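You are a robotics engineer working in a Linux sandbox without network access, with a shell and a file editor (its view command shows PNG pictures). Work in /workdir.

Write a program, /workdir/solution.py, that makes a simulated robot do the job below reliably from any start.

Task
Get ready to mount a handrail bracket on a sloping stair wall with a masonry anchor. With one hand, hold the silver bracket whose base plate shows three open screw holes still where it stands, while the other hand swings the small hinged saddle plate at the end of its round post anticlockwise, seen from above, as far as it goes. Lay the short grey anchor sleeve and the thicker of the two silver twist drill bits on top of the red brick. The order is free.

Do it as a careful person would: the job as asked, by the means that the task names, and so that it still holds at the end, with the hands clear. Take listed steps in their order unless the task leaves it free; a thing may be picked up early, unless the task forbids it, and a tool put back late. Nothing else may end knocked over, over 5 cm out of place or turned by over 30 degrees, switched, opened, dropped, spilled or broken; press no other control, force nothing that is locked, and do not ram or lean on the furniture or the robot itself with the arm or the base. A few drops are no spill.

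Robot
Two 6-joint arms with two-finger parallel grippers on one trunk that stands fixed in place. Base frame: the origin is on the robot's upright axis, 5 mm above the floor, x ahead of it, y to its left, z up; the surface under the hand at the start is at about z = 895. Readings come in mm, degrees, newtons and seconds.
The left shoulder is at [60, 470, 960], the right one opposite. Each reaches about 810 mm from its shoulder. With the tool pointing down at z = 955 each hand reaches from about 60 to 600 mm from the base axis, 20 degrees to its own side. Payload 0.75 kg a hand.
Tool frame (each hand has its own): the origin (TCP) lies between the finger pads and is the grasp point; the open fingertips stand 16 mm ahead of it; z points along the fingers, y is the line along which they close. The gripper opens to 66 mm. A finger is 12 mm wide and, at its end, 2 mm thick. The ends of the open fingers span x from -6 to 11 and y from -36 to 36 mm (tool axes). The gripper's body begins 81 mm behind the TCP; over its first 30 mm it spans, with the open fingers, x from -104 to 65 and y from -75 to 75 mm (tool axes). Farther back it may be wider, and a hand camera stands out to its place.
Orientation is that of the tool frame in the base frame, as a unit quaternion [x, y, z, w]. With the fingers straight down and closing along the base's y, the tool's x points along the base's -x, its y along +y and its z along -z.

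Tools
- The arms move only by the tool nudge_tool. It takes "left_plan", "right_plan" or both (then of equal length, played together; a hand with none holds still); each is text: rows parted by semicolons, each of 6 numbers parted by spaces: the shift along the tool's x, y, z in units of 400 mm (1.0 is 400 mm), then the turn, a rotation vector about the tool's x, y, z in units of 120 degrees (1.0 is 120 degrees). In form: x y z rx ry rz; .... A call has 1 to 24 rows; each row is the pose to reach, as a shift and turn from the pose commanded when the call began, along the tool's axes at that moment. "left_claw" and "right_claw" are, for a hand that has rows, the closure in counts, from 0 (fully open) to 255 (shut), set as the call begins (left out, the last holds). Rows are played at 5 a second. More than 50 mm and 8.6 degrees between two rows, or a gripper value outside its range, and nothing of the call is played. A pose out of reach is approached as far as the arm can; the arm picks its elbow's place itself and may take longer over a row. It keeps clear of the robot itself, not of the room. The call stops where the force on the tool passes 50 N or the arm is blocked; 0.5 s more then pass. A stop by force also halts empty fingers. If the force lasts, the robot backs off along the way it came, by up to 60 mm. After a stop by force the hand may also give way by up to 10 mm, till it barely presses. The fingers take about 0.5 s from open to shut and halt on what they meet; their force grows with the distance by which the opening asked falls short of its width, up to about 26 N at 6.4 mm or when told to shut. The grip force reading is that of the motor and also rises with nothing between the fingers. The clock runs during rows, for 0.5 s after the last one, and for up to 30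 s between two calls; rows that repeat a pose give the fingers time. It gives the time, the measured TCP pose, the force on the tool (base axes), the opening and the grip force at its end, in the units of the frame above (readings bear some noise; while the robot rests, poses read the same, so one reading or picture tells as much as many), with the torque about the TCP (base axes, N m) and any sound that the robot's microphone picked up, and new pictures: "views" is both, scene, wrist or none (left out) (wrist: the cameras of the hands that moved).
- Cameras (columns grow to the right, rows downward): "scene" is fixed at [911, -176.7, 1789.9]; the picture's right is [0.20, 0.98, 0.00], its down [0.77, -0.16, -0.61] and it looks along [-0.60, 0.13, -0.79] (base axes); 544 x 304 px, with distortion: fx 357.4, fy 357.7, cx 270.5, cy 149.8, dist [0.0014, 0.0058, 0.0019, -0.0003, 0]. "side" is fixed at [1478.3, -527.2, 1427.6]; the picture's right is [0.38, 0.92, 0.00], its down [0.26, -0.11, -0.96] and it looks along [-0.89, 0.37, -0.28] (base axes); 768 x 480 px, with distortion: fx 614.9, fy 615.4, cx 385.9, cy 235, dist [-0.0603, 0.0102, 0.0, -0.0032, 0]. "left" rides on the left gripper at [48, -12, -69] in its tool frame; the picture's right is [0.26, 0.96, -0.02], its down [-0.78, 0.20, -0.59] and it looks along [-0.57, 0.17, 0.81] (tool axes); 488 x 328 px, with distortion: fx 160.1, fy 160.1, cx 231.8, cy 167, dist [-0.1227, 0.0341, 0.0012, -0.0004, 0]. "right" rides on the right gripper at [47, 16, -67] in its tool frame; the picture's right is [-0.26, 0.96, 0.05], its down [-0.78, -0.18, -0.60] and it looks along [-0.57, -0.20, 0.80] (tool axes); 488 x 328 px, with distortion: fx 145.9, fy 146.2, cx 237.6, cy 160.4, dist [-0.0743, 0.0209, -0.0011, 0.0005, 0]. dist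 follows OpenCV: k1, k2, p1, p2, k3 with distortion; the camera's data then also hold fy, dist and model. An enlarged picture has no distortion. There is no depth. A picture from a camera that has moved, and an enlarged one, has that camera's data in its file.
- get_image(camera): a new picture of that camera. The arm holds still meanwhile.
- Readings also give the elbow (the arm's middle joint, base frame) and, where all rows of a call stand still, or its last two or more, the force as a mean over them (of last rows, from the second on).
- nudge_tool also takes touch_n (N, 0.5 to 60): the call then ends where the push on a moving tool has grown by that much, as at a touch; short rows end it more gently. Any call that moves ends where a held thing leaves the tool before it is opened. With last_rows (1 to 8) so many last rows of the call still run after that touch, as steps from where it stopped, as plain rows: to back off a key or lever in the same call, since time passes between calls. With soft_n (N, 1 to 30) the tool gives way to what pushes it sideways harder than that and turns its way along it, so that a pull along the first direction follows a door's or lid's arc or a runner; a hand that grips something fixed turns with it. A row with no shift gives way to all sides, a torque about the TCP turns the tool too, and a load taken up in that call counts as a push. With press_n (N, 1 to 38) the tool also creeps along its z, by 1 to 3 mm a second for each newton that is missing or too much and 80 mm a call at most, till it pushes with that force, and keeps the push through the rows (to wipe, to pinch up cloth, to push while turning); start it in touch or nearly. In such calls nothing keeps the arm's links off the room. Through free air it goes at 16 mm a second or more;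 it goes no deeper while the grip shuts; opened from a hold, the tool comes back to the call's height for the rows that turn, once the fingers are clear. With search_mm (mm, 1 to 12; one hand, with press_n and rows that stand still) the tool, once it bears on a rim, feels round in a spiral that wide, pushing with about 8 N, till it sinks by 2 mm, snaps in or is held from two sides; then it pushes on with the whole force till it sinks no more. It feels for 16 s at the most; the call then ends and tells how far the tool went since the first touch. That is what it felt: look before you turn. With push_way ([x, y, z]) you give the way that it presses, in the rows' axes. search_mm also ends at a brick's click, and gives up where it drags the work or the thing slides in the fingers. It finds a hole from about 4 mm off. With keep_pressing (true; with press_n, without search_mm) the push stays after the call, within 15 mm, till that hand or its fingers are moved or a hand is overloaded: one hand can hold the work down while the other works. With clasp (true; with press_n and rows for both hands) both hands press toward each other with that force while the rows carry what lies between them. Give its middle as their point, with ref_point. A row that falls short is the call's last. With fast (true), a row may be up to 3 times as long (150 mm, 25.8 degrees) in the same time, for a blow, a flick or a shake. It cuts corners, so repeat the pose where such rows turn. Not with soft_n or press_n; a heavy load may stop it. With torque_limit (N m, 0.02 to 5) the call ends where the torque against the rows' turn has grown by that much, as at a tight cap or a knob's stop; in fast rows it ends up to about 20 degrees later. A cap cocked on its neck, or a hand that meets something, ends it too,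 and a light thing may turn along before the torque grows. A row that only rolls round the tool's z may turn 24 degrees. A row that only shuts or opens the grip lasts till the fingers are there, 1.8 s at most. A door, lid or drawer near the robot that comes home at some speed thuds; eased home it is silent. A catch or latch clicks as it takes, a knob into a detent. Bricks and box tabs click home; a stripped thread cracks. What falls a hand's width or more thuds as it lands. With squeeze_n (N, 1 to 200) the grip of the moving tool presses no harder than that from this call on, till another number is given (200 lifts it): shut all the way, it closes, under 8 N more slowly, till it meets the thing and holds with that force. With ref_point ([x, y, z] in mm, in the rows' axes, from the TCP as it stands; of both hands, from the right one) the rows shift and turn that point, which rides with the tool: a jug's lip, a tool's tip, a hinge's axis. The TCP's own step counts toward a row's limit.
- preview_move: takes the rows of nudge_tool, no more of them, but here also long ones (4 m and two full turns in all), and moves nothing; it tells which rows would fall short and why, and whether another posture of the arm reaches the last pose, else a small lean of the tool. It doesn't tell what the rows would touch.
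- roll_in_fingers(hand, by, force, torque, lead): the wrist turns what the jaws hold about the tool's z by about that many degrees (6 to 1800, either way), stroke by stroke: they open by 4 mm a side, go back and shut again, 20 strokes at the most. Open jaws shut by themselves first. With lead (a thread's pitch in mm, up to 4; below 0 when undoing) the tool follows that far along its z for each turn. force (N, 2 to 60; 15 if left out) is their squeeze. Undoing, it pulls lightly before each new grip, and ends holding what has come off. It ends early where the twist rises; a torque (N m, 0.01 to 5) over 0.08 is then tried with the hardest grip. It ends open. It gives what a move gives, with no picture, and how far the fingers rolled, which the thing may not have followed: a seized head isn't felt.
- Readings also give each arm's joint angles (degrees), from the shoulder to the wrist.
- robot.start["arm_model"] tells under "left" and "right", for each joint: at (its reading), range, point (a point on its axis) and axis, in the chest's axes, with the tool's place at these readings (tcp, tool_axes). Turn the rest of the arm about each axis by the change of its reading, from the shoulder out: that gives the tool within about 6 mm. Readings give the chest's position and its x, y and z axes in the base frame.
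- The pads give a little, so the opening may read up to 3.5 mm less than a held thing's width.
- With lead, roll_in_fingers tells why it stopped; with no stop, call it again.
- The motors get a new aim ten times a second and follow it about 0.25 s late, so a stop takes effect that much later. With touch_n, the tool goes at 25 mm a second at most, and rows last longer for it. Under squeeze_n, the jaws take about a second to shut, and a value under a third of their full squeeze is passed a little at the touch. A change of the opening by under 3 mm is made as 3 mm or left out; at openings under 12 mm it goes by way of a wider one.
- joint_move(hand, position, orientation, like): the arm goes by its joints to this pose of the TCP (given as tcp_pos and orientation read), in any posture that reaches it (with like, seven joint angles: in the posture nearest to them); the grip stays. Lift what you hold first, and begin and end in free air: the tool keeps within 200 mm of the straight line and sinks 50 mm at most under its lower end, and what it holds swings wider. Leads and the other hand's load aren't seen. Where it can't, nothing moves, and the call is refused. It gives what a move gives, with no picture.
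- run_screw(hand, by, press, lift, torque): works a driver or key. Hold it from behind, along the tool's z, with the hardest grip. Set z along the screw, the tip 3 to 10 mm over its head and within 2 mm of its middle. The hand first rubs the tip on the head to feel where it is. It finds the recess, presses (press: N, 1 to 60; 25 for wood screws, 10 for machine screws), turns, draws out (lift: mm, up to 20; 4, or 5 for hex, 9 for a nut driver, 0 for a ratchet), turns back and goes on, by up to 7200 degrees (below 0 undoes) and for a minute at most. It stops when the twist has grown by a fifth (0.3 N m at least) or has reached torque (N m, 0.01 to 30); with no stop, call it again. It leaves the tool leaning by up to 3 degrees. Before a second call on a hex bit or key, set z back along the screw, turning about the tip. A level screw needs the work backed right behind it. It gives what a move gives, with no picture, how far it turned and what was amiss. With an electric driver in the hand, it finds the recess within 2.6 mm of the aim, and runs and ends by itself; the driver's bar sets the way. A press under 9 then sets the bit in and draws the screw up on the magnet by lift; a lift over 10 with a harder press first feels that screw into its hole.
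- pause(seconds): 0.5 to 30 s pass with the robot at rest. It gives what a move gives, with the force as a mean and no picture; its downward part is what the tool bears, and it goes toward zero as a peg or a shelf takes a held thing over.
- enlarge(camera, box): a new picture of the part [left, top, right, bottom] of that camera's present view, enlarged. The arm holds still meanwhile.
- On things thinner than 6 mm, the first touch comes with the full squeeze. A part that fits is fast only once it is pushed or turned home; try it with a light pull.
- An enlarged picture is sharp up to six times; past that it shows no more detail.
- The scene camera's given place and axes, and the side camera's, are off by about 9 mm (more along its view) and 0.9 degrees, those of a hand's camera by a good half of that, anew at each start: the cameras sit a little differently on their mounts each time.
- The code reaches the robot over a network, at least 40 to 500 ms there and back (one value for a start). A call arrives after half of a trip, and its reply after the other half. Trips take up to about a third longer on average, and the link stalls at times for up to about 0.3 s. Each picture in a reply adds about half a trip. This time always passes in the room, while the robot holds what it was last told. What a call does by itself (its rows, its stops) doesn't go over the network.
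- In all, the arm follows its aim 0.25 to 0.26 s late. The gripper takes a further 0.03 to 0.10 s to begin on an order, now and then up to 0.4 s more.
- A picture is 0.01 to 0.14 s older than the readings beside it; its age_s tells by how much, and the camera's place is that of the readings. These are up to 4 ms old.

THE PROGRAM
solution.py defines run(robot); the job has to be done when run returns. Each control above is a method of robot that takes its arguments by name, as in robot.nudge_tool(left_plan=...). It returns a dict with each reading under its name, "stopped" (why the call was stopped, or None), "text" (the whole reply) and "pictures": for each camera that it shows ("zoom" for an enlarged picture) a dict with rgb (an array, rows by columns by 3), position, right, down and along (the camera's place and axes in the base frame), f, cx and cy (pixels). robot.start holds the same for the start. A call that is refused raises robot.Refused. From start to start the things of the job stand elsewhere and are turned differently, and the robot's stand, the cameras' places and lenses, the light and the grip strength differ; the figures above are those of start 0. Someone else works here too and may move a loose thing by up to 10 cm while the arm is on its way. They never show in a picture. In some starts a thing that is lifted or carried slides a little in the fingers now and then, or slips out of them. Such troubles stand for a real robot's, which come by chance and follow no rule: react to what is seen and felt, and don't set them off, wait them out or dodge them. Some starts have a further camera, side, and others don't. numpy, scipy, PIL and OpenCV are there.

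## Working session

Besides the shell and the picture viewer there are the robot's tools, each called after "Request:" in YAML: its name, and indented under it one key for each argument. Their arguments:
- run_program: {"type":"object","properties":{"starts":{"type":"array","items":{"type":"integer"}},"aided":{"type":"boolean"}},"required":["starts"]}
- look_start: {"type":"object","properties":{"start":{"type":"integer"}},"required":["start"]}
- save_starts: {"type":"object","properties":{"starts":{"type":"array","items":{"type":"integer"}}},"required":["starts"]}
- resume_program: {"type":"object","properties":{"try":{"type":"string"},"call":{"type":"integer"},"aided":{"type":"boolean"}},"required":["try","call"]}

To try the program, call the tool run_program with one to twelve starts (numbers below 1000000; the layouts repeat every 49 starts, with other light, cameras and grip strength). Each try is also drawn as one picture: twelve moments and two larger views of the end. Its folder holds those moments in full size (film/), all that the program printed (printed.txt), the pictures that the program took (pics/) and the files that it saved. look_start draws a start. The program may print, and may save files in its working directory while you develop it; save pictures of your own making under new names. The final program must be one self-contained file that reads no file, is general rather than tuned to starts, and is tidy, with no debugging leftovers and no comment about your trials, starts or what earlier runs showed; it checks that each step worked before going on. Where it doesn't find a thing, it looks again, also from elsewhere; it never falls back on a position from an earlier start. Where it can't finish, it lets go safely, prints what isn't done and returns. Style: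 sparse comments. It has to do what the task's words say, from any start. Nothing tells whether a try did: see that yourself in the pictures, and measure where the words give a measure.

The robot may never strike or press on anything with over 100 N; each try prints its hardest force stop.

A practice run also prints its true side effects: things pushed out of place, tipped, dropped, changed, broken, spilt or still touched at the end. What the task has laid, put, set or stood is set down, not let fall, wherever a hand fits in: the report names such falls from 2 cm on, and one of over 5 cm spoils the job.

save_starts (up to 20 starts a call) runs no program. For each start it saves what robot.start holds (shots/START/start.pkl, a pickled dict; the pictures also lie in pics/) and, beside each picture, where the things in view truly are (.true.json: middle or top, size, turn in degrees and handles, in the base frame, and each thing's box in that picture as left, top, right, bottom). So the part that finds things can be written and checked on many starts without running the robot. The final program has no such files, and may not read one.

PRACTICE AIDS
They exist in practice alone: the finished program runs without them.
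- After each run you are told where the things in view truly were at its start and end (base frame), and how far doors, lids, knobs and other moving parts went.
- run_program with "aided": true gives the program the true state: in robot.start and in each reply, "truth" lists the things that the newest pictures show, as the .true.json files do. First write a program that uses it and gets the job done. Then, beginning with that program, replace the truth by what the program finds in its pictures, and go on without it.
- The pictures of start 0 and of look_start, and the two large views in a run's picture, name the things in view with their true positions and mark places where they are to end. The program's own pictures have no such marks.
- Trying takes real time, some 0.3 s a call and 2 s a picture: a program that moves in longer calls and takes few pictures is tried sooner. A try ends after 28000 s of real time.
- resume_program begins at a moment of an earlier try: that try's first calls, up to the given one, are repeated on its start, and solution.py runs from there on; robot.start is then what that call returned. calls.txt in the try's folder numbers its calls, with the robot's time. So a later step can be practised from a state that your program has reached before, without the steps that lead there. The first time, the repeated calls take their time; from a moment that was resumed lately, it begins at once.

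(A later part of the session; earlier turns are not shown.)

Request:
run_program:
  starts: [402,403,404,405,406,407,408,409,410,411]

```text
start 402: the program ran to its end; ended at 356 s after 314 calls; force stops 0; side effects: none; picture: runs/056_start402/film.png
truly, at the start (base frame, mm): bare handrail bracket middle [373.0, 11.0, 930.0], turned -176.0 degrees; bracket saddle middle [377.0, -55.0, 959.0], turned to -0.0 degrees (shut -40.0, open 40.0); lead anchor middle [447.0, 118.0, 898.0], turned -118.0 degrees; brick middle [595.0, 106.0, 926.0], turned 99.0 degrees; thick masonry bit middle [475.0, 91.0, 897.0], turned -34.0 degrees; pointed pan-head screw middle [444.0, 164.0, 897.0], turned 23.0 degrees; machine screw middle [508.0, -91.0, 897.0], turned 63.0 degrees; concrete screw middle [504.0, -194.0, 898.0], turned -73.0 degrees; machine screw middle [516.0, -68.0, 897.0], turned 81.0 degrees; concrete screw middle [505.0, -203.0, 898.0], turned -69.0 degrees; concrete screw middle [503.0, -212.0, 898.0], turned -64.0 degrees; thin masonry bit middle [504.0, -315.0, 896.0], turned -65.0 degrees; bracket cover plate middle [615.0, -190.0, 897.0], turned 5.0 degrees; drill speed slider middle [420.0, -507.0, 1136.0], slid to 0.0 (shut 0.0, open 12.0); hammer drill middle [426.0, -511.0, 1034.0], turned 52.0 degrees
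truly, at the end (base frame, mm): bare handrail bracket middle [374.0, 11.0, 930.0], turned -175.0 degrees; bracket saddle middle [383.0, -53.0, 959.0], turned to 40.0 degrees (shut -40.0, open 40.0); lead anchor middle [612.0, 64.0, 963.0], turned -96.0 degrees; brick middle [596.0, 105.0, 926.0], turned 99.0 degrees; thick masonry bit middle [588.0, 148.0, 962.0], turned -157.0 degrees; drill speed slider middle [420.0, -507.0, 1136.0], slid to 0.0 (shut 0.0, open 12.0); hammer drill middle [426.0, -511.0, 1034.0], turned 52.0 degrees; drill trigger middle [452.0, -532.0, 1056.0], slid to -0.0 (shut 0.0, open 8.0); drill mode collar middle [471.0, -547.0, 1103.0], turned to 45.0 degrees (shut 0.0, open 90.0); drill chuck middle [496.0, -567.0, 1103.0], turned to 0.0 degrees (shut 0.0, open 150.0); battery pack middle [443.0, -525.0, 918.0], turned 52.0 degrees; thin masonry bit middle [504.0, -315.0, 896.0], turned -65.0 degrees; pointed pan-head screw middle [444.0, 166.0, 897.0], turned 26.0 degrees; concrete screw middle [503.0, -212.0, 898.0], turned -64.0 degrees; concrete screw middle [505.0, -203.0, 898.0], turned -69.0 degrees; blow-out pump middle [364.0, 571.0, 914.0], turned -179.0 degrees
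truly, parts that move: bracket saddle turns from -40 (shut) to 40 (open) degrees: -0 at the start, -0 to 40 on the way, 40 at the end; drill speed slider slides from 0 (shut) to 12 (open) mm: 0 at the start, 0 to 0 on the way, 0 at the end; drill trigger slides from 0 (shut) to 8 (open) mm: -0 at the start, -0 to -0 on the way, -0 at the end; drill mode collar turns from 0 (shut) to 90 (open) degrees: 45 at the start, 45 to 45 on the way, 45 at the end; drill chuck turns from 0 (shut) to 150 (open) degrees: 0 at the start, 0 to 0 on the way, 0 at the end

start 403: the program ran to its end; ended at 505 s after 348 calls; force stops 0; side effects: none; picture: runs/056_start403/film.png
truly, at the start (base frame, mm): bare handrail bracket middle [379.0, 182.0, 937.0], turned -117.0 degrees; bracket saddle middle [438.0, 152.0, 966.0], turned to 0.0 degrees (shut -40.0, open 40.0); lead anchor middle [527.0, 300.0, 905.0], turned -115.0 degrees; brick middle [674.0, 281.0, 933.0], turned 102.0 degrees; thick masonry bit middle [556.0, 274.0, 904.0], turned -31.0 degrees; drill speed slider middle [521.0, -364.0, 1144.0], slid to 0.0 (shut 0.0, open 12.0); hammer drill middle [526.0, -358.0, 1041.0], turned 140.0 degrees; drill direction switch middle [535.0, -347.0, 1081.0], slid to -0.0 (shut -5.0, open 5.0); drill trigger middle [547.0, -332.0, 1063.0], slid to -0.0 (shut 0.0, open 8.0); drill mode collar middle [562.0, -314.0, 1110.0], turned to 45.0 degrees (shut 0.0, open 90.0); safety goggles middle [493.0, -548.0, 938.0], turned 106.0 degrees; pointed pan-head screw middle [521.0, 345.0, 905.0], turned 26.0 degrees; drill chuck middle [583.0, -289.0, 1110.0], turned to 0.0 degrees (shut 0.0, open 150.0); battery pack middle [540.0, -341.0, 925.0], turned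 140.0 degrees; pack release button middle [578.0, -296.0, 920.0], turned to -0.0 degrees (shut 0.0, open 12.0)
truly, at the end (base frame, mm): bare handrail bracket middle [376.0, 183.0, 937.0], turned -116.0 degrees; bracket saddle middle [436.0, 158.0, 966.0], turned to 40.0 degrees (shut -40.0, open 40.0); lead anchor middle [680.0, 261.0, 970.0], turned -107.0 degrees; brick middle [674.0, 281.0, 933.0], turned 102.0 degrees; thick masonry bit middle [672.0, 311.0, 969.0], turned -109.0 degrees; drill speed slider middle [521.0, -364.0, 1144.0], slid to 0.0 (shut 0.0, open 12.0); hammer drill middle [526.0, -358.0, 1041.0], turned 140.0 degrees; drill direction switch middle [535.0, -347.0, 1081.0], slid to -0.0 (shut -5.0, open 5.0); drill mode collar middle [562.0, -314.0, 1110.0], turned to 45.0 degrees (shut 0.0, open 90.0); drill trigger middle [547.0, -332.0, 1063.0], slid to -0.0 (shut 0.0, open 8.0); drill chuck middle [583.0, -289.0, 1110.0], turned to 0.0 degrees (shut 0.0, open 150.0); battery pack middle [540.0, -341.0, 925.0], turned 140.0 degrees; pointed pan-head screw middle [521.0, 345.0, 905.0], turned 26.0 degrees; safety goggles middle [493.0, -548.0, 938.0], turned 106.0 degrees; pack release button middle [578.0, -296.0, 920.0], turned to -0.0 degrees (shut 0.0, open 12.0)
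truly, parts that move: bracket saddle turns from -40 (shut) to 40 (open) degrees: 0 at the start, 0 to 40 on the way, 40 at the end; drill speed slider slides from 0 (shut) to 12 (open) mm: 0 at the start, 0 to 0 on the way, 0 at the end; drill direction switch slides from -5 (shut) to 5 (open) mm: -0 at the start, -0 to -0 on the way, -0 at the end; drill trigger slides from 0 (shut) to 8 (open) mm: -0 at the start, -0 to -0 on the way, -0 at the end; drill mode collar turns from 0 (shut) to 90 (open) degrees: 45 at the start, 45 to 45 on the way, 45 at the end; drill chuck turns from 0 (shut) to 150 (open) degrees: 0 at the start, 0 to 0 on the way, 0 at the end; pack release button turns from 0 (shut) to 12 (open) degrees: -0 at the start, -0 to -0 on the way, -0 at the end

start 404: the program ran to its end; ended at 278 s after 261 calls; force stops 0; side effects: none; picture: runs/056_start404/film.png
truly, at the start (base frame, mm): bare handrail bracket middle [411.0, 85.0, 933.0], turned 177.0 degrees; bracket saddle middle [408.0, 19.0, 962.0], turned to 0.0 degrees (shut -40.0, open 40.0); lead anchor middle [469.0, 219.0, 900.0], turned -114.0 degrees; brick middle [613.0, 186.0, 928.0], turned 79.0 degrees; thick masonry bit middle [499.0, 194.0, 899.0], turned -30.0 degrees; drill speed slider middle [481.0, -399.0, 1139.0], slid to 0.0 (shut 0.0, open 12.0); hammer drill middle [487.0, -404.0, 1036.0], turned 48.0 degrees; drill direction switch middle [498.0, -414.0, 1076.0], slid to -0.0 (shut -5.0, open 5.0); drill mode collar middle [529.0, -443.0, 1106.0], turned to 45.0 degrees (shut 0.0, open 90.0); drill trigger middle [511.0, -427.0, 1058.0], slid to -0.0 (shut 0.0, open 8.0); drill chuck middle [553.0, -465.0, 1106.0], turned to 0.0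 degrees (shut 0.0, open 150.0); pointed pan-head screw middle [462.0, 265.0, 900.0], turned 28.0 degrees; battery pack middle [503.0, -419.0, 920.0], turned 48.0 degrees; safety goggles middle [509.0, -642.0, 929.0], turned 117.0 degrees; machine screw middle [552.0, 39.0, 899.0], turned 85.0 degrees; machine screw middle [545.0, 15.0, 899.0], turned 67.0 degrees
truly, at the end (base frame, mm): bare handrail bracket middle [410.0, 85.0, 933.0], turned 176.0 degrees; bracket saddle middle [408.0, 20.0, 962.0], turned to 40.0 degrees (shut -40.0, open 40.0); lead anchor middle [609.0, 155.0, 965.0], turned -117.0 degrees; brick middle [613.0, 186.0, 928.0], turned 79.0 degrees; thick masonry bit middle [612.0, 211.0, 965.0], turned 108.0 degrees; drill speed slider middle [481.0, -399.0, 1139.0], slid to 0.0 (shut 0.0, open 12.0); hammer drill middle [487.0, -404.0, 1036.0], turned 48.0 degrees; drill direction switch middle [498.0, -414.0, 1076.0], slid to -0.0 (shut -5.0, open 5.0); drill trigger middle [511.0, -427.0, 1058.0], slid to -0.0 (shut 0.0, open 8.0); drill mode collar middle [529.0, -443.0, 1106.0], turned to 45.0 degrees (shut 0.0, open 90.0); drill chuck middle [553.0, -465.0, 1106.0], turned to 0.0 degrees (shut 0.0, open 150.0); pointed pan-head screw middle [462.0, 265.0, 900.0], turned 28.0 degrees; battery pack middle [503.0, -419.0, 920.0], turned 48.0 degrees
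truly, parts that move: bracket saddle turns from -40 (shut) to 40 (open) degrees: 0 at the start, -1 to 40 on the way, 40 at the end; drill speed slider slides from 0 (shut) to 12 (open) mm: 0 at the start, 0 to 0 on the way, 0 at the end; drill direction switch slides from -5 (shut) to 5 (open) mm: -0 at the start, -0 to -0 on the way, -0 at the end; drill mode collar turns from 0 (shut) to 90 (open) degrees: 45 at the start, 45 to 45 on the way, 45 at the end; drill trigger slides from 0 (shut) to 8 (open) mm: -0 at the start, -0 to -0 on the way, -0 at the end; drill chuck turns from 0 (shut) to 150 (open) degrees: 0 at the start, 0 to 0 on the way, 0 at the end

start 405: the program ran to its end; ended at 413 s after 297 calls; force stops 0; side effects: none; picture: runs/056_start405/film.png
truly, at the start (base frame, mm): bare handrail bracket middle [450.0, 65.0, 936.0], turned 175.0 degrees; bracket saddle middle [445.0, -1.0, 965.0], turned to -0.0 degrees (shut -40.0, open 40.0); lead anchor middle [493.0, 184.0, 904.0], turned -110.0 degrees; brick middle [640.0, 178.0, 932.0], turned 96.0 degrees; thick masonry bit middle [525.0, 161.0, 903.0], turned -26.0 degrees; pointed pan-head screw middle [483.0, 229.0, 904.0], turned 32.0 degrees; machine screw middle [583.0, -15.0, 903.0], turned 71.0 degrees; concrete screw middle [594.0, -117.0, 904.0], turned -65.0 degrees; machine screw middle [588.0, 9.0, 903.0], turned 89.0 degrees; concrete screw middle [596.0, -126.0, 904.0], turned -60.0 degrees; concrete screw middle [596.0, -135.0, 904.0], turned -56.0 degrees; thin masonry bit middle [611.0, -237.0, 902.0], turned -57.0 degrees; drill chuck middle [605.0, -371.0, 1109.0], turned to 0.0 degrees (shut 0.0, open 150.0)
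truly, at the end (base frame, mm): bare handrail bracket middle [450.0, 65.0, 936.0], turned 177.0 degrees; bracket saddle middle [450.0, 0.0, 965.0], turned to 40.0 degrees (shut -40.0, open 40.0); lead anchor middle [642.0, 150.0, 969.0], turned -142.0 degrees; brick middle [640.0, 177.0, 932.0], turned 97.0 degrees; thick masonry bit middle [633.0, 231.0, 968.0], turned -79.0 degrees; drill speed slider middle [558.0, -457.0, 1142.0], slid to 0.0 (shut 0.0, open 12.0); hammer drill middle [561.0, -450.0, 1040.0], turned 151.0 degrees; drill mode collar middle [589.0, -400.0, 1109.0], turned to 45.0 degrees (shut 0.0, open 90.0); drill direction switch middle [568.0, -437.0, 1080.0], slid to -0.0 (shut -5.0, open 5.0); drill trigger middle [577.0, -421.0, 1062.0], slid to -0.0 (shut 0.0, open 8.0); drill chuck middle [605.0, -371.0, 1109.0], turned to 0.0 degrees (shut 0.0, open 150.0); pointed pan-head screw middle [483.0, 229.0, 904.0], turned 32.0 degrees; battery pack middle [572.0, -431.0, 924.0], turned 151.0 degrees
truly, parts that move: bracket saddle turns from -40 (shut) to 40 (open) degrees: -0 at the start, -0 to 40 on the way, 40 at the end; drill chuck turns from 0 (shut) to 150 (open) degrees: 0 at the start, 0 to 0 on the way, 0 at the end; drill speed slider slides from 0 (shut) to 12 (open) mm: 0 at the start, 0 to 0 on the way, 0 at the end; drill mode collar turns from 0 (shut) to 90 (open) degrees: 45 at the start, 45 to 45 on the way, 45 at the end; drill direction switch slides from -5 (shut) to 5 (open) mm: -0 at the start, -0 to -0 on the way, -0 at the end; drill trigger slides from 0 (shut) to 8 (open) mm: -0 at the start, -0 to -0 on the way, -0 at the end; pack release button turns from 0 (shut) to 12 (open) degrees: -0 at the start, -0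 to -0 on the way, -0 at the end

start 406: the program ran to its end; ended at 329 s after 321 calls; force stops 0; side effects: none; picture: runs/056_start406/film.png
truly, at the start (base frame, mm): bare handrail bracket middle [366.0, 113.0, 945.0], turned -174.0 degrees; bracket saddle middle [372.0, 47.0, 974.0], turned to -0.0 degrees (shut -40.0, open 40.0); lead anchor middle [485.0, 216.0, 912.0], turned -115.0 degrees; brick middle [645.0, 276.0, 940.0], turned 93.0 degrees; thick masonry bit middle [514.0, 190.0, 912.0], turned -31.0 degrees; drill speed slider middle [468.0, -424.0, 1151.0], slid to 0.0 (shut 0.0, open 12.0); hammer drill middle [475.0, -424.0, 1048.0], turned 93.0 degrees; drill direction switch middle [490.0, -423.0, 1088.0], slid to -0.0 (shut -5.0, open 5.0); drill trigger middle [508.0, -422.0, 1070.0], slid to -0.0 (shut 0.0, open 8.0); drill mode collar middle [532.0, -421.0, 1118.0], turned to 45.0 degrees (shut 0.0, open 90.0); drill chuck middle [565.0, -420.0, 1118.0], turned to 0.0 degrees (shut 0.0, open 150.0); pointed pan-head screw middle [479.0, 262.0, 912.0], turned 26.0 degrees; battery pack middle [497.0, -423.0, 932.0], turned 93.0 degrees; safety goggles middle [454.0, -631.0, 941.0], turned 106.0 degrees; pack release button middle [556.0, -420.0, 927.0], turned to -0.0 degrees (shut 0.0, open 12.0); machine screw middle [564.0, 33.0, 911.0], turned 84.0 degrees
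truly, at the end (base frame, mm): bare handrail bracket middle [365.0, 112.0, 945.0], turned -173.0 degrees; bracket saddle middle [376.0, 48.0, 974.0], turned to 40.0 degrees (shut -40.0, open 40.0); lead anchor middle [626.0, 257.0, 978.0], turned -117.0 degrees; brick middle [643.0, 275.0, 940.0], turned 93.0 degrees; thick masonry bit middle [653.0, 294.0, 977.0], turned -117.0 degrees; drill speed slider middle [468.0, -424.0, 1151.0], slid to 0.0 (shut 0.0, open 12.0); hammer drill middle [475.0, -424.0, 1048.0], turned 93.0 degrees; drill direction switch middle [490.0, -423.0, 1088.0], slid to -0.0 (shut -5.0, open 5.0); drill trigger middle [508.0, -422.0, 1070.0], slid to -0.0 (shut 0.0, open 8.0); drill mode collar middle [532.0, -421.0, 1118.0], turned to 45.0 degrees (shut 0.0, open 90.0); drill chuck middle [565.0, -420.0, 1118.0], turned to 0.0 degrees (shut 0.0, open 150.0); battery pack middle [497.0, -423.0, 932.0], turned 93.0 degrees; pointed pan-head screw middle [479.0, 262.0, 912.0], turned 26.0 degrees; pack release button middle [556.0, -420.0, 927.0], turned to -0.0 degrees (shut 0.0, open 12.0)
truly, parts that move: bracket saddle turns from -40 (shut) to 40 (open) degrees: -0 at the start, -0 to 40 on the way, 40 at the end; drill speed slider slides from 0 (shut) to 12 (open) mm: 0 at the start, 0 to 0 on the way, 0 at the end; drill direction switch slides from -5 (shut) to 5 (open) mm: -0 at the start, -0 to -0 on the way, -0 at the end; drill trigger slides from 0 (shut) to 8 (open) mm: -0 at the start, -0 to -0 on the way, -0 at the end; drill mode collar turns from 0 (shut) to 90 (open) degrees: 45 at the start, 45 to 45 on the way, 45 at the end; drill chuck turns from 0 (shut) to 150 (open) degrees: 0 at the start, 0 to 0 on the way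, 0 at the end; pack release button turns from 0 (shut) to 12 (open) degrees: -0 at the start, -0 to -0 on the way, -0 at the end

start 407: the program ran to its end; ended at 384 s after 289 calls; force stops 0; side effects: none; picture: runs/056_start407/film.png
truly, at the start (base frame, mm): bare handrail bracket middle [350.0, 58.0, 938.0], turned -169.0 degrees; bracket saddle middle [362.0, -7.0, 967.0], turned to -0.0 degrees (shut -40.0, open 40.0); lead anchor middle [458.0, 209.0, 906.0], turned -117.0 degrees; brick middle [619.0, 190.0, 934.0], turned 95.0 degrees; thick masonry bit middle [487.0, 183.0, 905.0], turned -33.0 degrees; pointed pan-head screw middle [454.0, 255.0, 906.0], turned 25.0 degrees; concrete screw middle [523.0, -102.0, 906.0], turned -71.0 degrees; concrete screw middle [524.0, -111.0, 906.0], turned -67.0 degrees; concrete screw middle [523.0, -120.0, 906.0], turned -63.0 degrees; machine screw middle [524.0, 1.0, 905.0], turned 64.0 degrees; machine screw middle [532.0, 25.0, 905.0], turned 82.0 degrees; thin masonry bit middle [525.0, -222.0, 904.0], turned -63.0 degrees; drill chuck middle [525.0, -372.0, 1111.0], turned to 0.0 degrees (shut 0.0, open 150.0); drill mode collar middle [499.0, -392.0, 1111.0], turned to 45.0 degrees (shut 0.0, open 90.0); drill trigger middle [479.0, -406.0, 1064.0], slid to -0.0 (shut 0.0, open 8.0); drill direction switch middle [465.0, -417.0, 1082.0], slid to -0.0 (shut -5.0, open 5.0)
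truly, at the end (base frame, mm): bare handrail bracket middle [350.0, 59.0, 938.0], turned -168.0 degrees; bracket saddle middle [366.0, -4.0, 967.0], turned to 40.0 degrees (shut -40.0, open 40.0); lead anchor middle [617.0, 177.0, 971.0], turned -144.0 degrees; brick middle [617.0, 190.0, 934.0], turned 95.0 degrees; thick masonry bit middle [613.0, 234.0, 970.0], turned -144.0 degrees; drill speed slider middle [447.0, -431.0, 1145.0], slid to 0.0 (shut 0.0, open 12.0); hammer drill middle [453.0, -427.0, 1042.0], turned 127.0 degrees; drill mode collar middle [499.0, -392.0, 1111.0], turned to 45.0 degrees (shut 0.0, open 90.0); drill trigger middle [479.0, -406.0, 1064.0], slid to -0.0 (shut 0.0, open 8.0); drill chuck middle [525.0, -372.0, 1111.0], turned to 0.0 degrees (shut 0.0, open 150.0); battery pack middle [471.0, -413.0, 926.0], turned 127.0 degrees; pointed pan-head screw middle [454.0, 258.0, 906.0], turned 26.0 degrees; pack release button middle [517.0, -377.0, 921.0], turned to -0.0 degrees (shut 0.0, open 12.0); thin masonry bit middle [525.0, -222.0, 904.0], turned -63.0 degrees; safety goggles middle [404.0, -637.0, 935.0], turned 105.0 degrees
truly, parts that move: bracket saddle turns from -40 (shut) to 40 (open) degrees: -0 at the start, -0 to 40 on the way, 40 at the end; drill chuck turns from 0 (shut) to 150 (open) degrees: 0 at the start, 0 to 0 on the way, 0 at the end; drill mode collar turns from 0 (shut) to 90 (open) degrees: 45 at the start, 45 to 45 on the way, 45 at the end; drill trigger slides from 0 (shut) to 8 (open) mm: -0 at the start, -0 to -0 on the way, -0 at the end; drill direction switch slides from -5 (shut) to 5 (open) mm: -0 at the start, -0 to -0 on the way, -0 at the end; drill speed slider slides from 0 (shut) to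 12 (open) mm: 0 at the start, 0 to 0 on the way, 0 at the end; pack release button turns from 0 (shut) to 12 (open) degrees: -0 at the start, -0 to -0 on the way, -0 at the end

start 408: the program ran to its end; ended at 355 s after 320 calls; force stops 0; side effects: none; picture: runs/056_start408/film.png
truly, at the start (base frame, mm): bare handrail bracket middle [402.0, -89.0, 933.0], turned 116.0 degrees; bracket saddle middle [342.0, -118.0, 962.0], turned to -0.0 degrees (shut -40.0, open 40.0); lead anchor middle [485.0, 55.0, 901.0], turned -113.0 degrees; brick middle [630.0, 114.0, 929.0], turned 112.0 degrees; thick masonry bit middle [515.0, 30.0, 900.0], turned -29.0 degrees; pointed pan-head screw middle [478.0, 100.0, 901.0], turned 28.0 degrees; machine screw middle [563.0, -149.0, 900.0], turned 67.0 degrees; machine screw middle [569.0, -125.0, 900.0], turned 86.0 degrees; concrete screw middle [567.0, -252.0, 901.0], turned -68.0 degrees; concrete screw middle [569.0, -261.0, 901.0], turned -64.0 degrees; concrete screw middle [568.0, -270.0, 901.0], turned -60.0 degrees
truly, at the end (base frame, mm): bare handrail bracket middle [403.0, -87.0, 933.0], turned 120.0 degrees; bracket saddle middle [348.0, -122.0, 962.0], turned to 40.0 degrees (shut -40.0, open 40.0); lead anchor middle [629.0, 85.0, 966.0], turned -97.0 degrees; brick middle [630.0, 114.0, 929.0], turned 112.0 degrees; thick masonry bit middle [601.0, 148.0, 965.0], turned 67.0 degrees; drill speed slider middle [514.0, -584.0, 1139.0], slid to 0.0 (shut 0.0, open 12.0); hammer drill middle [519.0, -589.0, 1037.0], turned 43.0 degrees; drill mode collar middle [558.0, -631.0, 1106.0], turned to 45.0 degrees (shut 0.0, open 90.0); drill chuck middle [581.0, -655.0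, 1106.0], turned to 0.0 degrees (shut 0.0, open 150.0); blow-out pump middle [365.0, 500.0, 917.0], turned -175.0 degrees; battery pack middle [535.0, -606.0, 921.0], turned 43.0 degrees; thin masonry bit middle [576.0, -372.0, 899.0], turned -60.0 degrees
truly, parts that move: bracket saddle turns from -40 (shut) to 40 (open) degrees: -0 at the start, -0 to 40 on the way, 40 at the end; drill speed slider slides from 0 (shut) to 12 (open) mm: 0 at the start, 0 to 0 on the way, 0 at the end; drill mode collar turns from 0 (shut) to 90 (open) degrees: 45 at the start, 45 to 45 on the way, 45 at the end; drill chuck turns from 0 (shut) to 150 (open) degrees: 0 at the start, 0 to 0 on the way, 0 at the end

start 409: the program ran to its end; ended at 497 s after 341 calls; force stops 0; side effects: none; picture: runs/056_start409/film.png
truly, at the start (base frame, mm): bare handrail bracket middle [446.0, 49.0, 944.0], turned -175.0 degrees; bracket saddle middle [452.0, -17.0, 973.0], turned to -0.0 degrees (shut -40.0, open 40.0); lead anchor middle [503.0, 207.0, 911.0], turned -120.0 degrees; brick middle [635.0, 214.0, 939.0], turned -106.0 degrees; thick masonry bit middle [530.0, 180.0, 911.0], turned -36.0 degrees; pointed pan-head screw middle [500.0, 253.0, 911.0], turned 22.0 degrees; concrete screw middle [550.0, -106.0, 911.0], turned -75.0 degrees; concrete screw middle [549.0, -125.0, 911.0], turned -66.0 degrees; concrete screw middle [550.0, -115.0, 911.0], turned -70.0 degrees; machine screw middle [557.0, -4.0, 910.0], turned 61.0 degrees; machine screw middle [566.0, 19.0, 910.0], turned 79.0 degrees; thin masonry bit middle [546.0, -227.0, 909.0], turned -67.0 degrees; drill speed slider middle [442.0, -436.0, 1150.0], slid to 0.0 (shut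 0.0, open 12.0); hammer drill middle [449.0, -438.0, 1047.0], turned 77.0 degrees; drill direction switch middle [464.0, -442.0, 1087.0], slid to -0.0 (shut -5.0, open 5.0); drill trigger middle [481.0, -446.0, 1069.0], slid to -0.0 (shut 0.0, open 8.0)
truly, at the end (base frame, mm): bare handrail bracket middle [446.0, 53.0, 944.0], turned -175.0 degrees; bracket saddle middle [456.0, -11.0, 973.0], turned to 40.0 degrees (shut -40.0, open 40.0); lead anchor middle [645.0, 243.0, 977.0], turned -121.0 degrees; brick middle [636.0, 214.0, 939.0], turned -106.0 degrees; thick masonry bit middle [627.0, 186.0, 976.0], turned -134.0 degrees; drill speed slider middle [442.0, -436.0, 1150.0], slid to 0.0 (shut 0.0, open 12.0); hammer drill middle [449.0, -438.0, 1047.0], turned 77.0 degrees; drill direction switch middle [464.0, -442.0, 1087.0], slid to -0.0 (shut -5.0, open 5.0); drill trigger middle [481.0, -446.0, 1069.0], slid to -0.0 (shut 0.0, open 8.0); drill mode collar middle [505.0, -451.0, 1117.0], turned to 45.0 degrees (shut 0.0, open 90.0); drill chuck middle [537.0, -459.0, 1117.0], turned to 0.0 degrees (shut 0.0, open 150.0); battery pack middle [471.0, -443.0, 931.0], turned 77.0 degrees; pointed pan-head screw middle [501.0, 255.0, 911.0], turned 23.0 degrees; pack release button middle [528.0, -457.0, 926.0], turned to -0.0 degrees (shut 0.0, open 12.0); thin masonry bit middle [546.0, -227.0, 909.0], turned -67.0 degrees; safety goggles middle [402.0, -635.0, 941.0], turned 102.0 degrees
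truly, parts that move: bracket saddle turns from -40 (shut) to 40 (open) degrees: -0 at the start, -0 to 40 on the way, 40 at the end; drill speed slider slides from 0 (shut) to 12 (open) mm: 0 at the start, 0 to 0 on the way, 0 at the end; drill direction switch slides from -5 (shut) to 5 (open) mm: -0 at the start, -0 to -0 on the way, -0 at the end; drill trigger slides from 0 (shut) to 8 (open) mm: -0 at the start, -0 to -0 on the way, -0 at the end; drill mode collar turns from 0 (shut) to 90 (open) degrees: 45 at the start, 45 to 45 on the way, 45 at the end; drill chuck turns from 0 (shut) to 150 (open) degrees: 0 at the start, 0 to 0 on the way, 0 at the end; pack release button turns from 0 (shut) to 12 (open) degrees: -0 at the start, -0 to -0 on the way, -0 at the end
thick drill bit: the left hand does not see the thick drill bit where it was
thick drill bit: the left hand does not see the thick drill bit where it was

start 410: the program ran to its end; ended at 324 s after 265 calls; force stops 0; side effects: none; picture: runs/056_start410/film.png
truly, at the start (base frame, mm): bare handrail bracket middle [375.0, -18.0, 927.0], turned 137.0 degrees; bracket saddle middle [330.0, -67.0, 956.0], turned to -0.0 degrees (shut -40.0, open 40.0); lead anchor middle [479.0, 61.0, 895.0], turned -113.0 degrees; brick middle [636.0, 46.0, 923.0], turned 97.0 degrees; thick masonry bit middle [509.0, 36.0, 894.0], turned -29.0 degrees; pointed pan-head screw middle [471.0, 107.0, 895.0], turned 28.0 degrees; machine screw middle [556.0, -143.0, 894.0], turned 67.0 degrees; machine screw middle [563.0, -119.0, 894.0], turned 86.0 degrees; concrete screw middle [561.0, -246.0, 895.0], turned -68.0 degrees; concrete screw middle [562.0, -254.0, 895.0],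 turned -64.0 degrees; concrete screw middle [561.0, -264.0, 895.0], turned -60.0 degrees
truly, at the end (base frame, mm): bare handrail bracket middle [376.0, -18.0, 927.0], turned 138.0 degrees; bracket saddle middle [335.0, -69.0, 956.0], turned to 40.0 degrees (shut -40.0, open 40.0); lead anchor middle [622.0, 25.0, 960.0], turned -114.0 degrees; brick middle [636.0, 46.0, 923.0], turned 97.0 degrees; thick masonry bit middle [633.0, 87.0, 959.0], turned 36.0 degrees; drill chuck middle [530.0, -502.0, 1100.0], turned to 0.0 degrees (shut 0.0, open 150.0); drill mode collar middle [518.0, -532.0, 1100.0], turned to 45.0 degrees (shut 0.0, open 90.0); drill speed slider middle [492.0, -592.0, 1133.0], slid to 0.0 (shut 0.0, open 12.0); drill direction switch middle [501.0, -571.0, 1071.0], slid to -0.0 (shut -5.0, open 5.0); drill trigger middle [508.0, -554.0, 1053.0], slid to -0.0 (shut 0.0, open 8.0); blow-out pump middle [359.0, 506.0, 911.0], turned -175.0 degrees; hammer drill middle [495.0, -585.0, 1031.0], turned 157.0 degrees
truly, parts that move: bracket saddle turns from -40 (shut) to 40 (open) degrees: -0 at the start, -0 to 40 on the way, 40 at the end; drill chuck turns from 0 (shut) to 150 (open) degrees: 0 at the start, 0 to 0 on the way, 0 at the end; drill mode collar turns from 0 (shut) to 90 (open) degrees: 45 at the start, 45 to 45 on the way, 45 at the end; drill speed slider slides from 0 (shut) to 12 (open) mm: 0 at the start, 0 to 0 on the way, 0 at the end; drill trigger slides from 0 (shut) to 8 (open) mm: -0 at the start, -0 to -0 on the way, -0 at the end; pack release button turns from 0 (shut) to 12 (open) degrees: -0 at the start, -0 to -0 on the way, -0 at the end; drill direction switch slides from -5 (shut) to 5 (open) mm: -0 at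 the start, -0 to -0 on the way, -0 at the end

start 411: the program ran to its end; ended at 330 s after 313 calls; force stops 0; side effects: none; picture: runs/056_start411/film.png
truly, at the start (base frame, mm): bare handrail bracket middle [374.0, 88.0, 941.0], turned 119.0 degrees; bracket saddle middle [316.0, 56.0, 970.0], turned to -0.0 degrees (shut -40.0, open 40.0); lead anchor middle [465.0, 171.0, 908.0], turned -119.0 degrees; brick middle [620.0, 142.0, 936.0], turned 81.0 degrees; thick masonry bit middle [493.0, 144.0, 908.0], turned -35.0 degrees; pointed pan-head screw middle [462.0, 217.0, 908.0], turned 23.0 degrees; concrete screw middle [519.0, -142.0, 908.0], turned -73.0 degrees; machine screw middle [524.0, -39.0, 908.0], turned 62.0 degrees; concrete screw middle [520.0, -151.0, 908.0], turned -69.0 degrees; concrete screw middle [519.0, -160.0, 908.0], turned -65.0 degrees; machine screw middle [533.0, -16.0, 908.0], turned 81.0 degrees; thin masonry bit middle [518.0, -263.0, 906.0], turned -65.0 degrees; drill mode collar middle [477.0, -437.0, 1114.0], turned to 45.0 degrees (shut 0.0, open 90.0); drill speed slider middle [418.0, -464.0, 1147.0], slid to 0.0 (shut 0.0, open 12.0); bracket cover plate middle [630.0, -139.0, 907.0], turned 4.0 degrees; drill trigger middle [455.0, -447.0, 1066.0], slid to -0.0 (shut 0.0, open 8.0)
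truly, at the end (base frame, mm): bare handrail bracket middle [377.0, 89.0, 941.0], turned 121.0 degrees; bracket saddle middle [323.0, 52.0, 970.0], turned to 40.0 degrees (shut -40.0, open 40.0); lead anchor middle [602.0, 127.0, 974.0], turned -128.0 degrees; brick middle [620.0, 142.0, 936.0], turned 81.0 degrees; thick masonry bit middle [620.0, 185.0, 973.0], turned 37.0 degrees; drill speed slider middle [418.0, -464.0, 1147.0], slid to 0.0 (shut 0.0, open 12.0); hammer drill middle [425.0, -461.0, 1044.0], turned 115.0 degrees; drill mode collar middle [477.0, -437.0, 1114.0], turned to 45.0 degrees (shut 0.0, open 90.0); drill trigger middle [455.0, -447.0, 1066.0], slid to -0.0 (shut 0.0, open 8.0); drill chuck middle [507.0, -423.0, 1114.0], turned to 0.0 degrees (shut 0.0, open 150.0); battery pack middle [445.0, -451.0, 929.0], turned 115.0 degrees; pack release button middle [499.0, -427.0, 923.0], turned to -0.0 degrees (shut 0.0, open 12.0); pointed pan-head screw middle [462.0, 217.0, 908.0], turned 23.0 degrees; thin masonry bit middle [518.0, -263.0, 906.0], turned -65.0 degrees; concrete screw middle [519.0, -160.0, 908.0], turned -65.0 degrees; concrete screw middle [520.0, -151.0, 908.0], turned -69.0 degrees
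truly, parts that move: bracket saddle turns from -40 (shut) to 40 (open) degrees: -0 at the start, -0 to 40 on the way, 40 at the end; drill mode collar turns from 0 (shut) to 90 (open) degrees: 45 at the start, 45 to 45 on the way, 45 at the end; drill speed slider slides from 0 (shut) to 12 (open) mm: 0 at the start, 0 to 0 on the way, 0 at the end; drill trigger slides from 0 (shut) to 8 (open) mm: -0 at the start, -0 to -0 on the way, -0 at the end; drill chuck turns from 0 (shut) to 150 (open) degrees: 0 at the start, 0 to 0 on the way, 0 at the end; pack release button turns from 0 (shut) to 12 (open) degrees: -0 at the start, -0 to -0 on the way, -0 at the end
```

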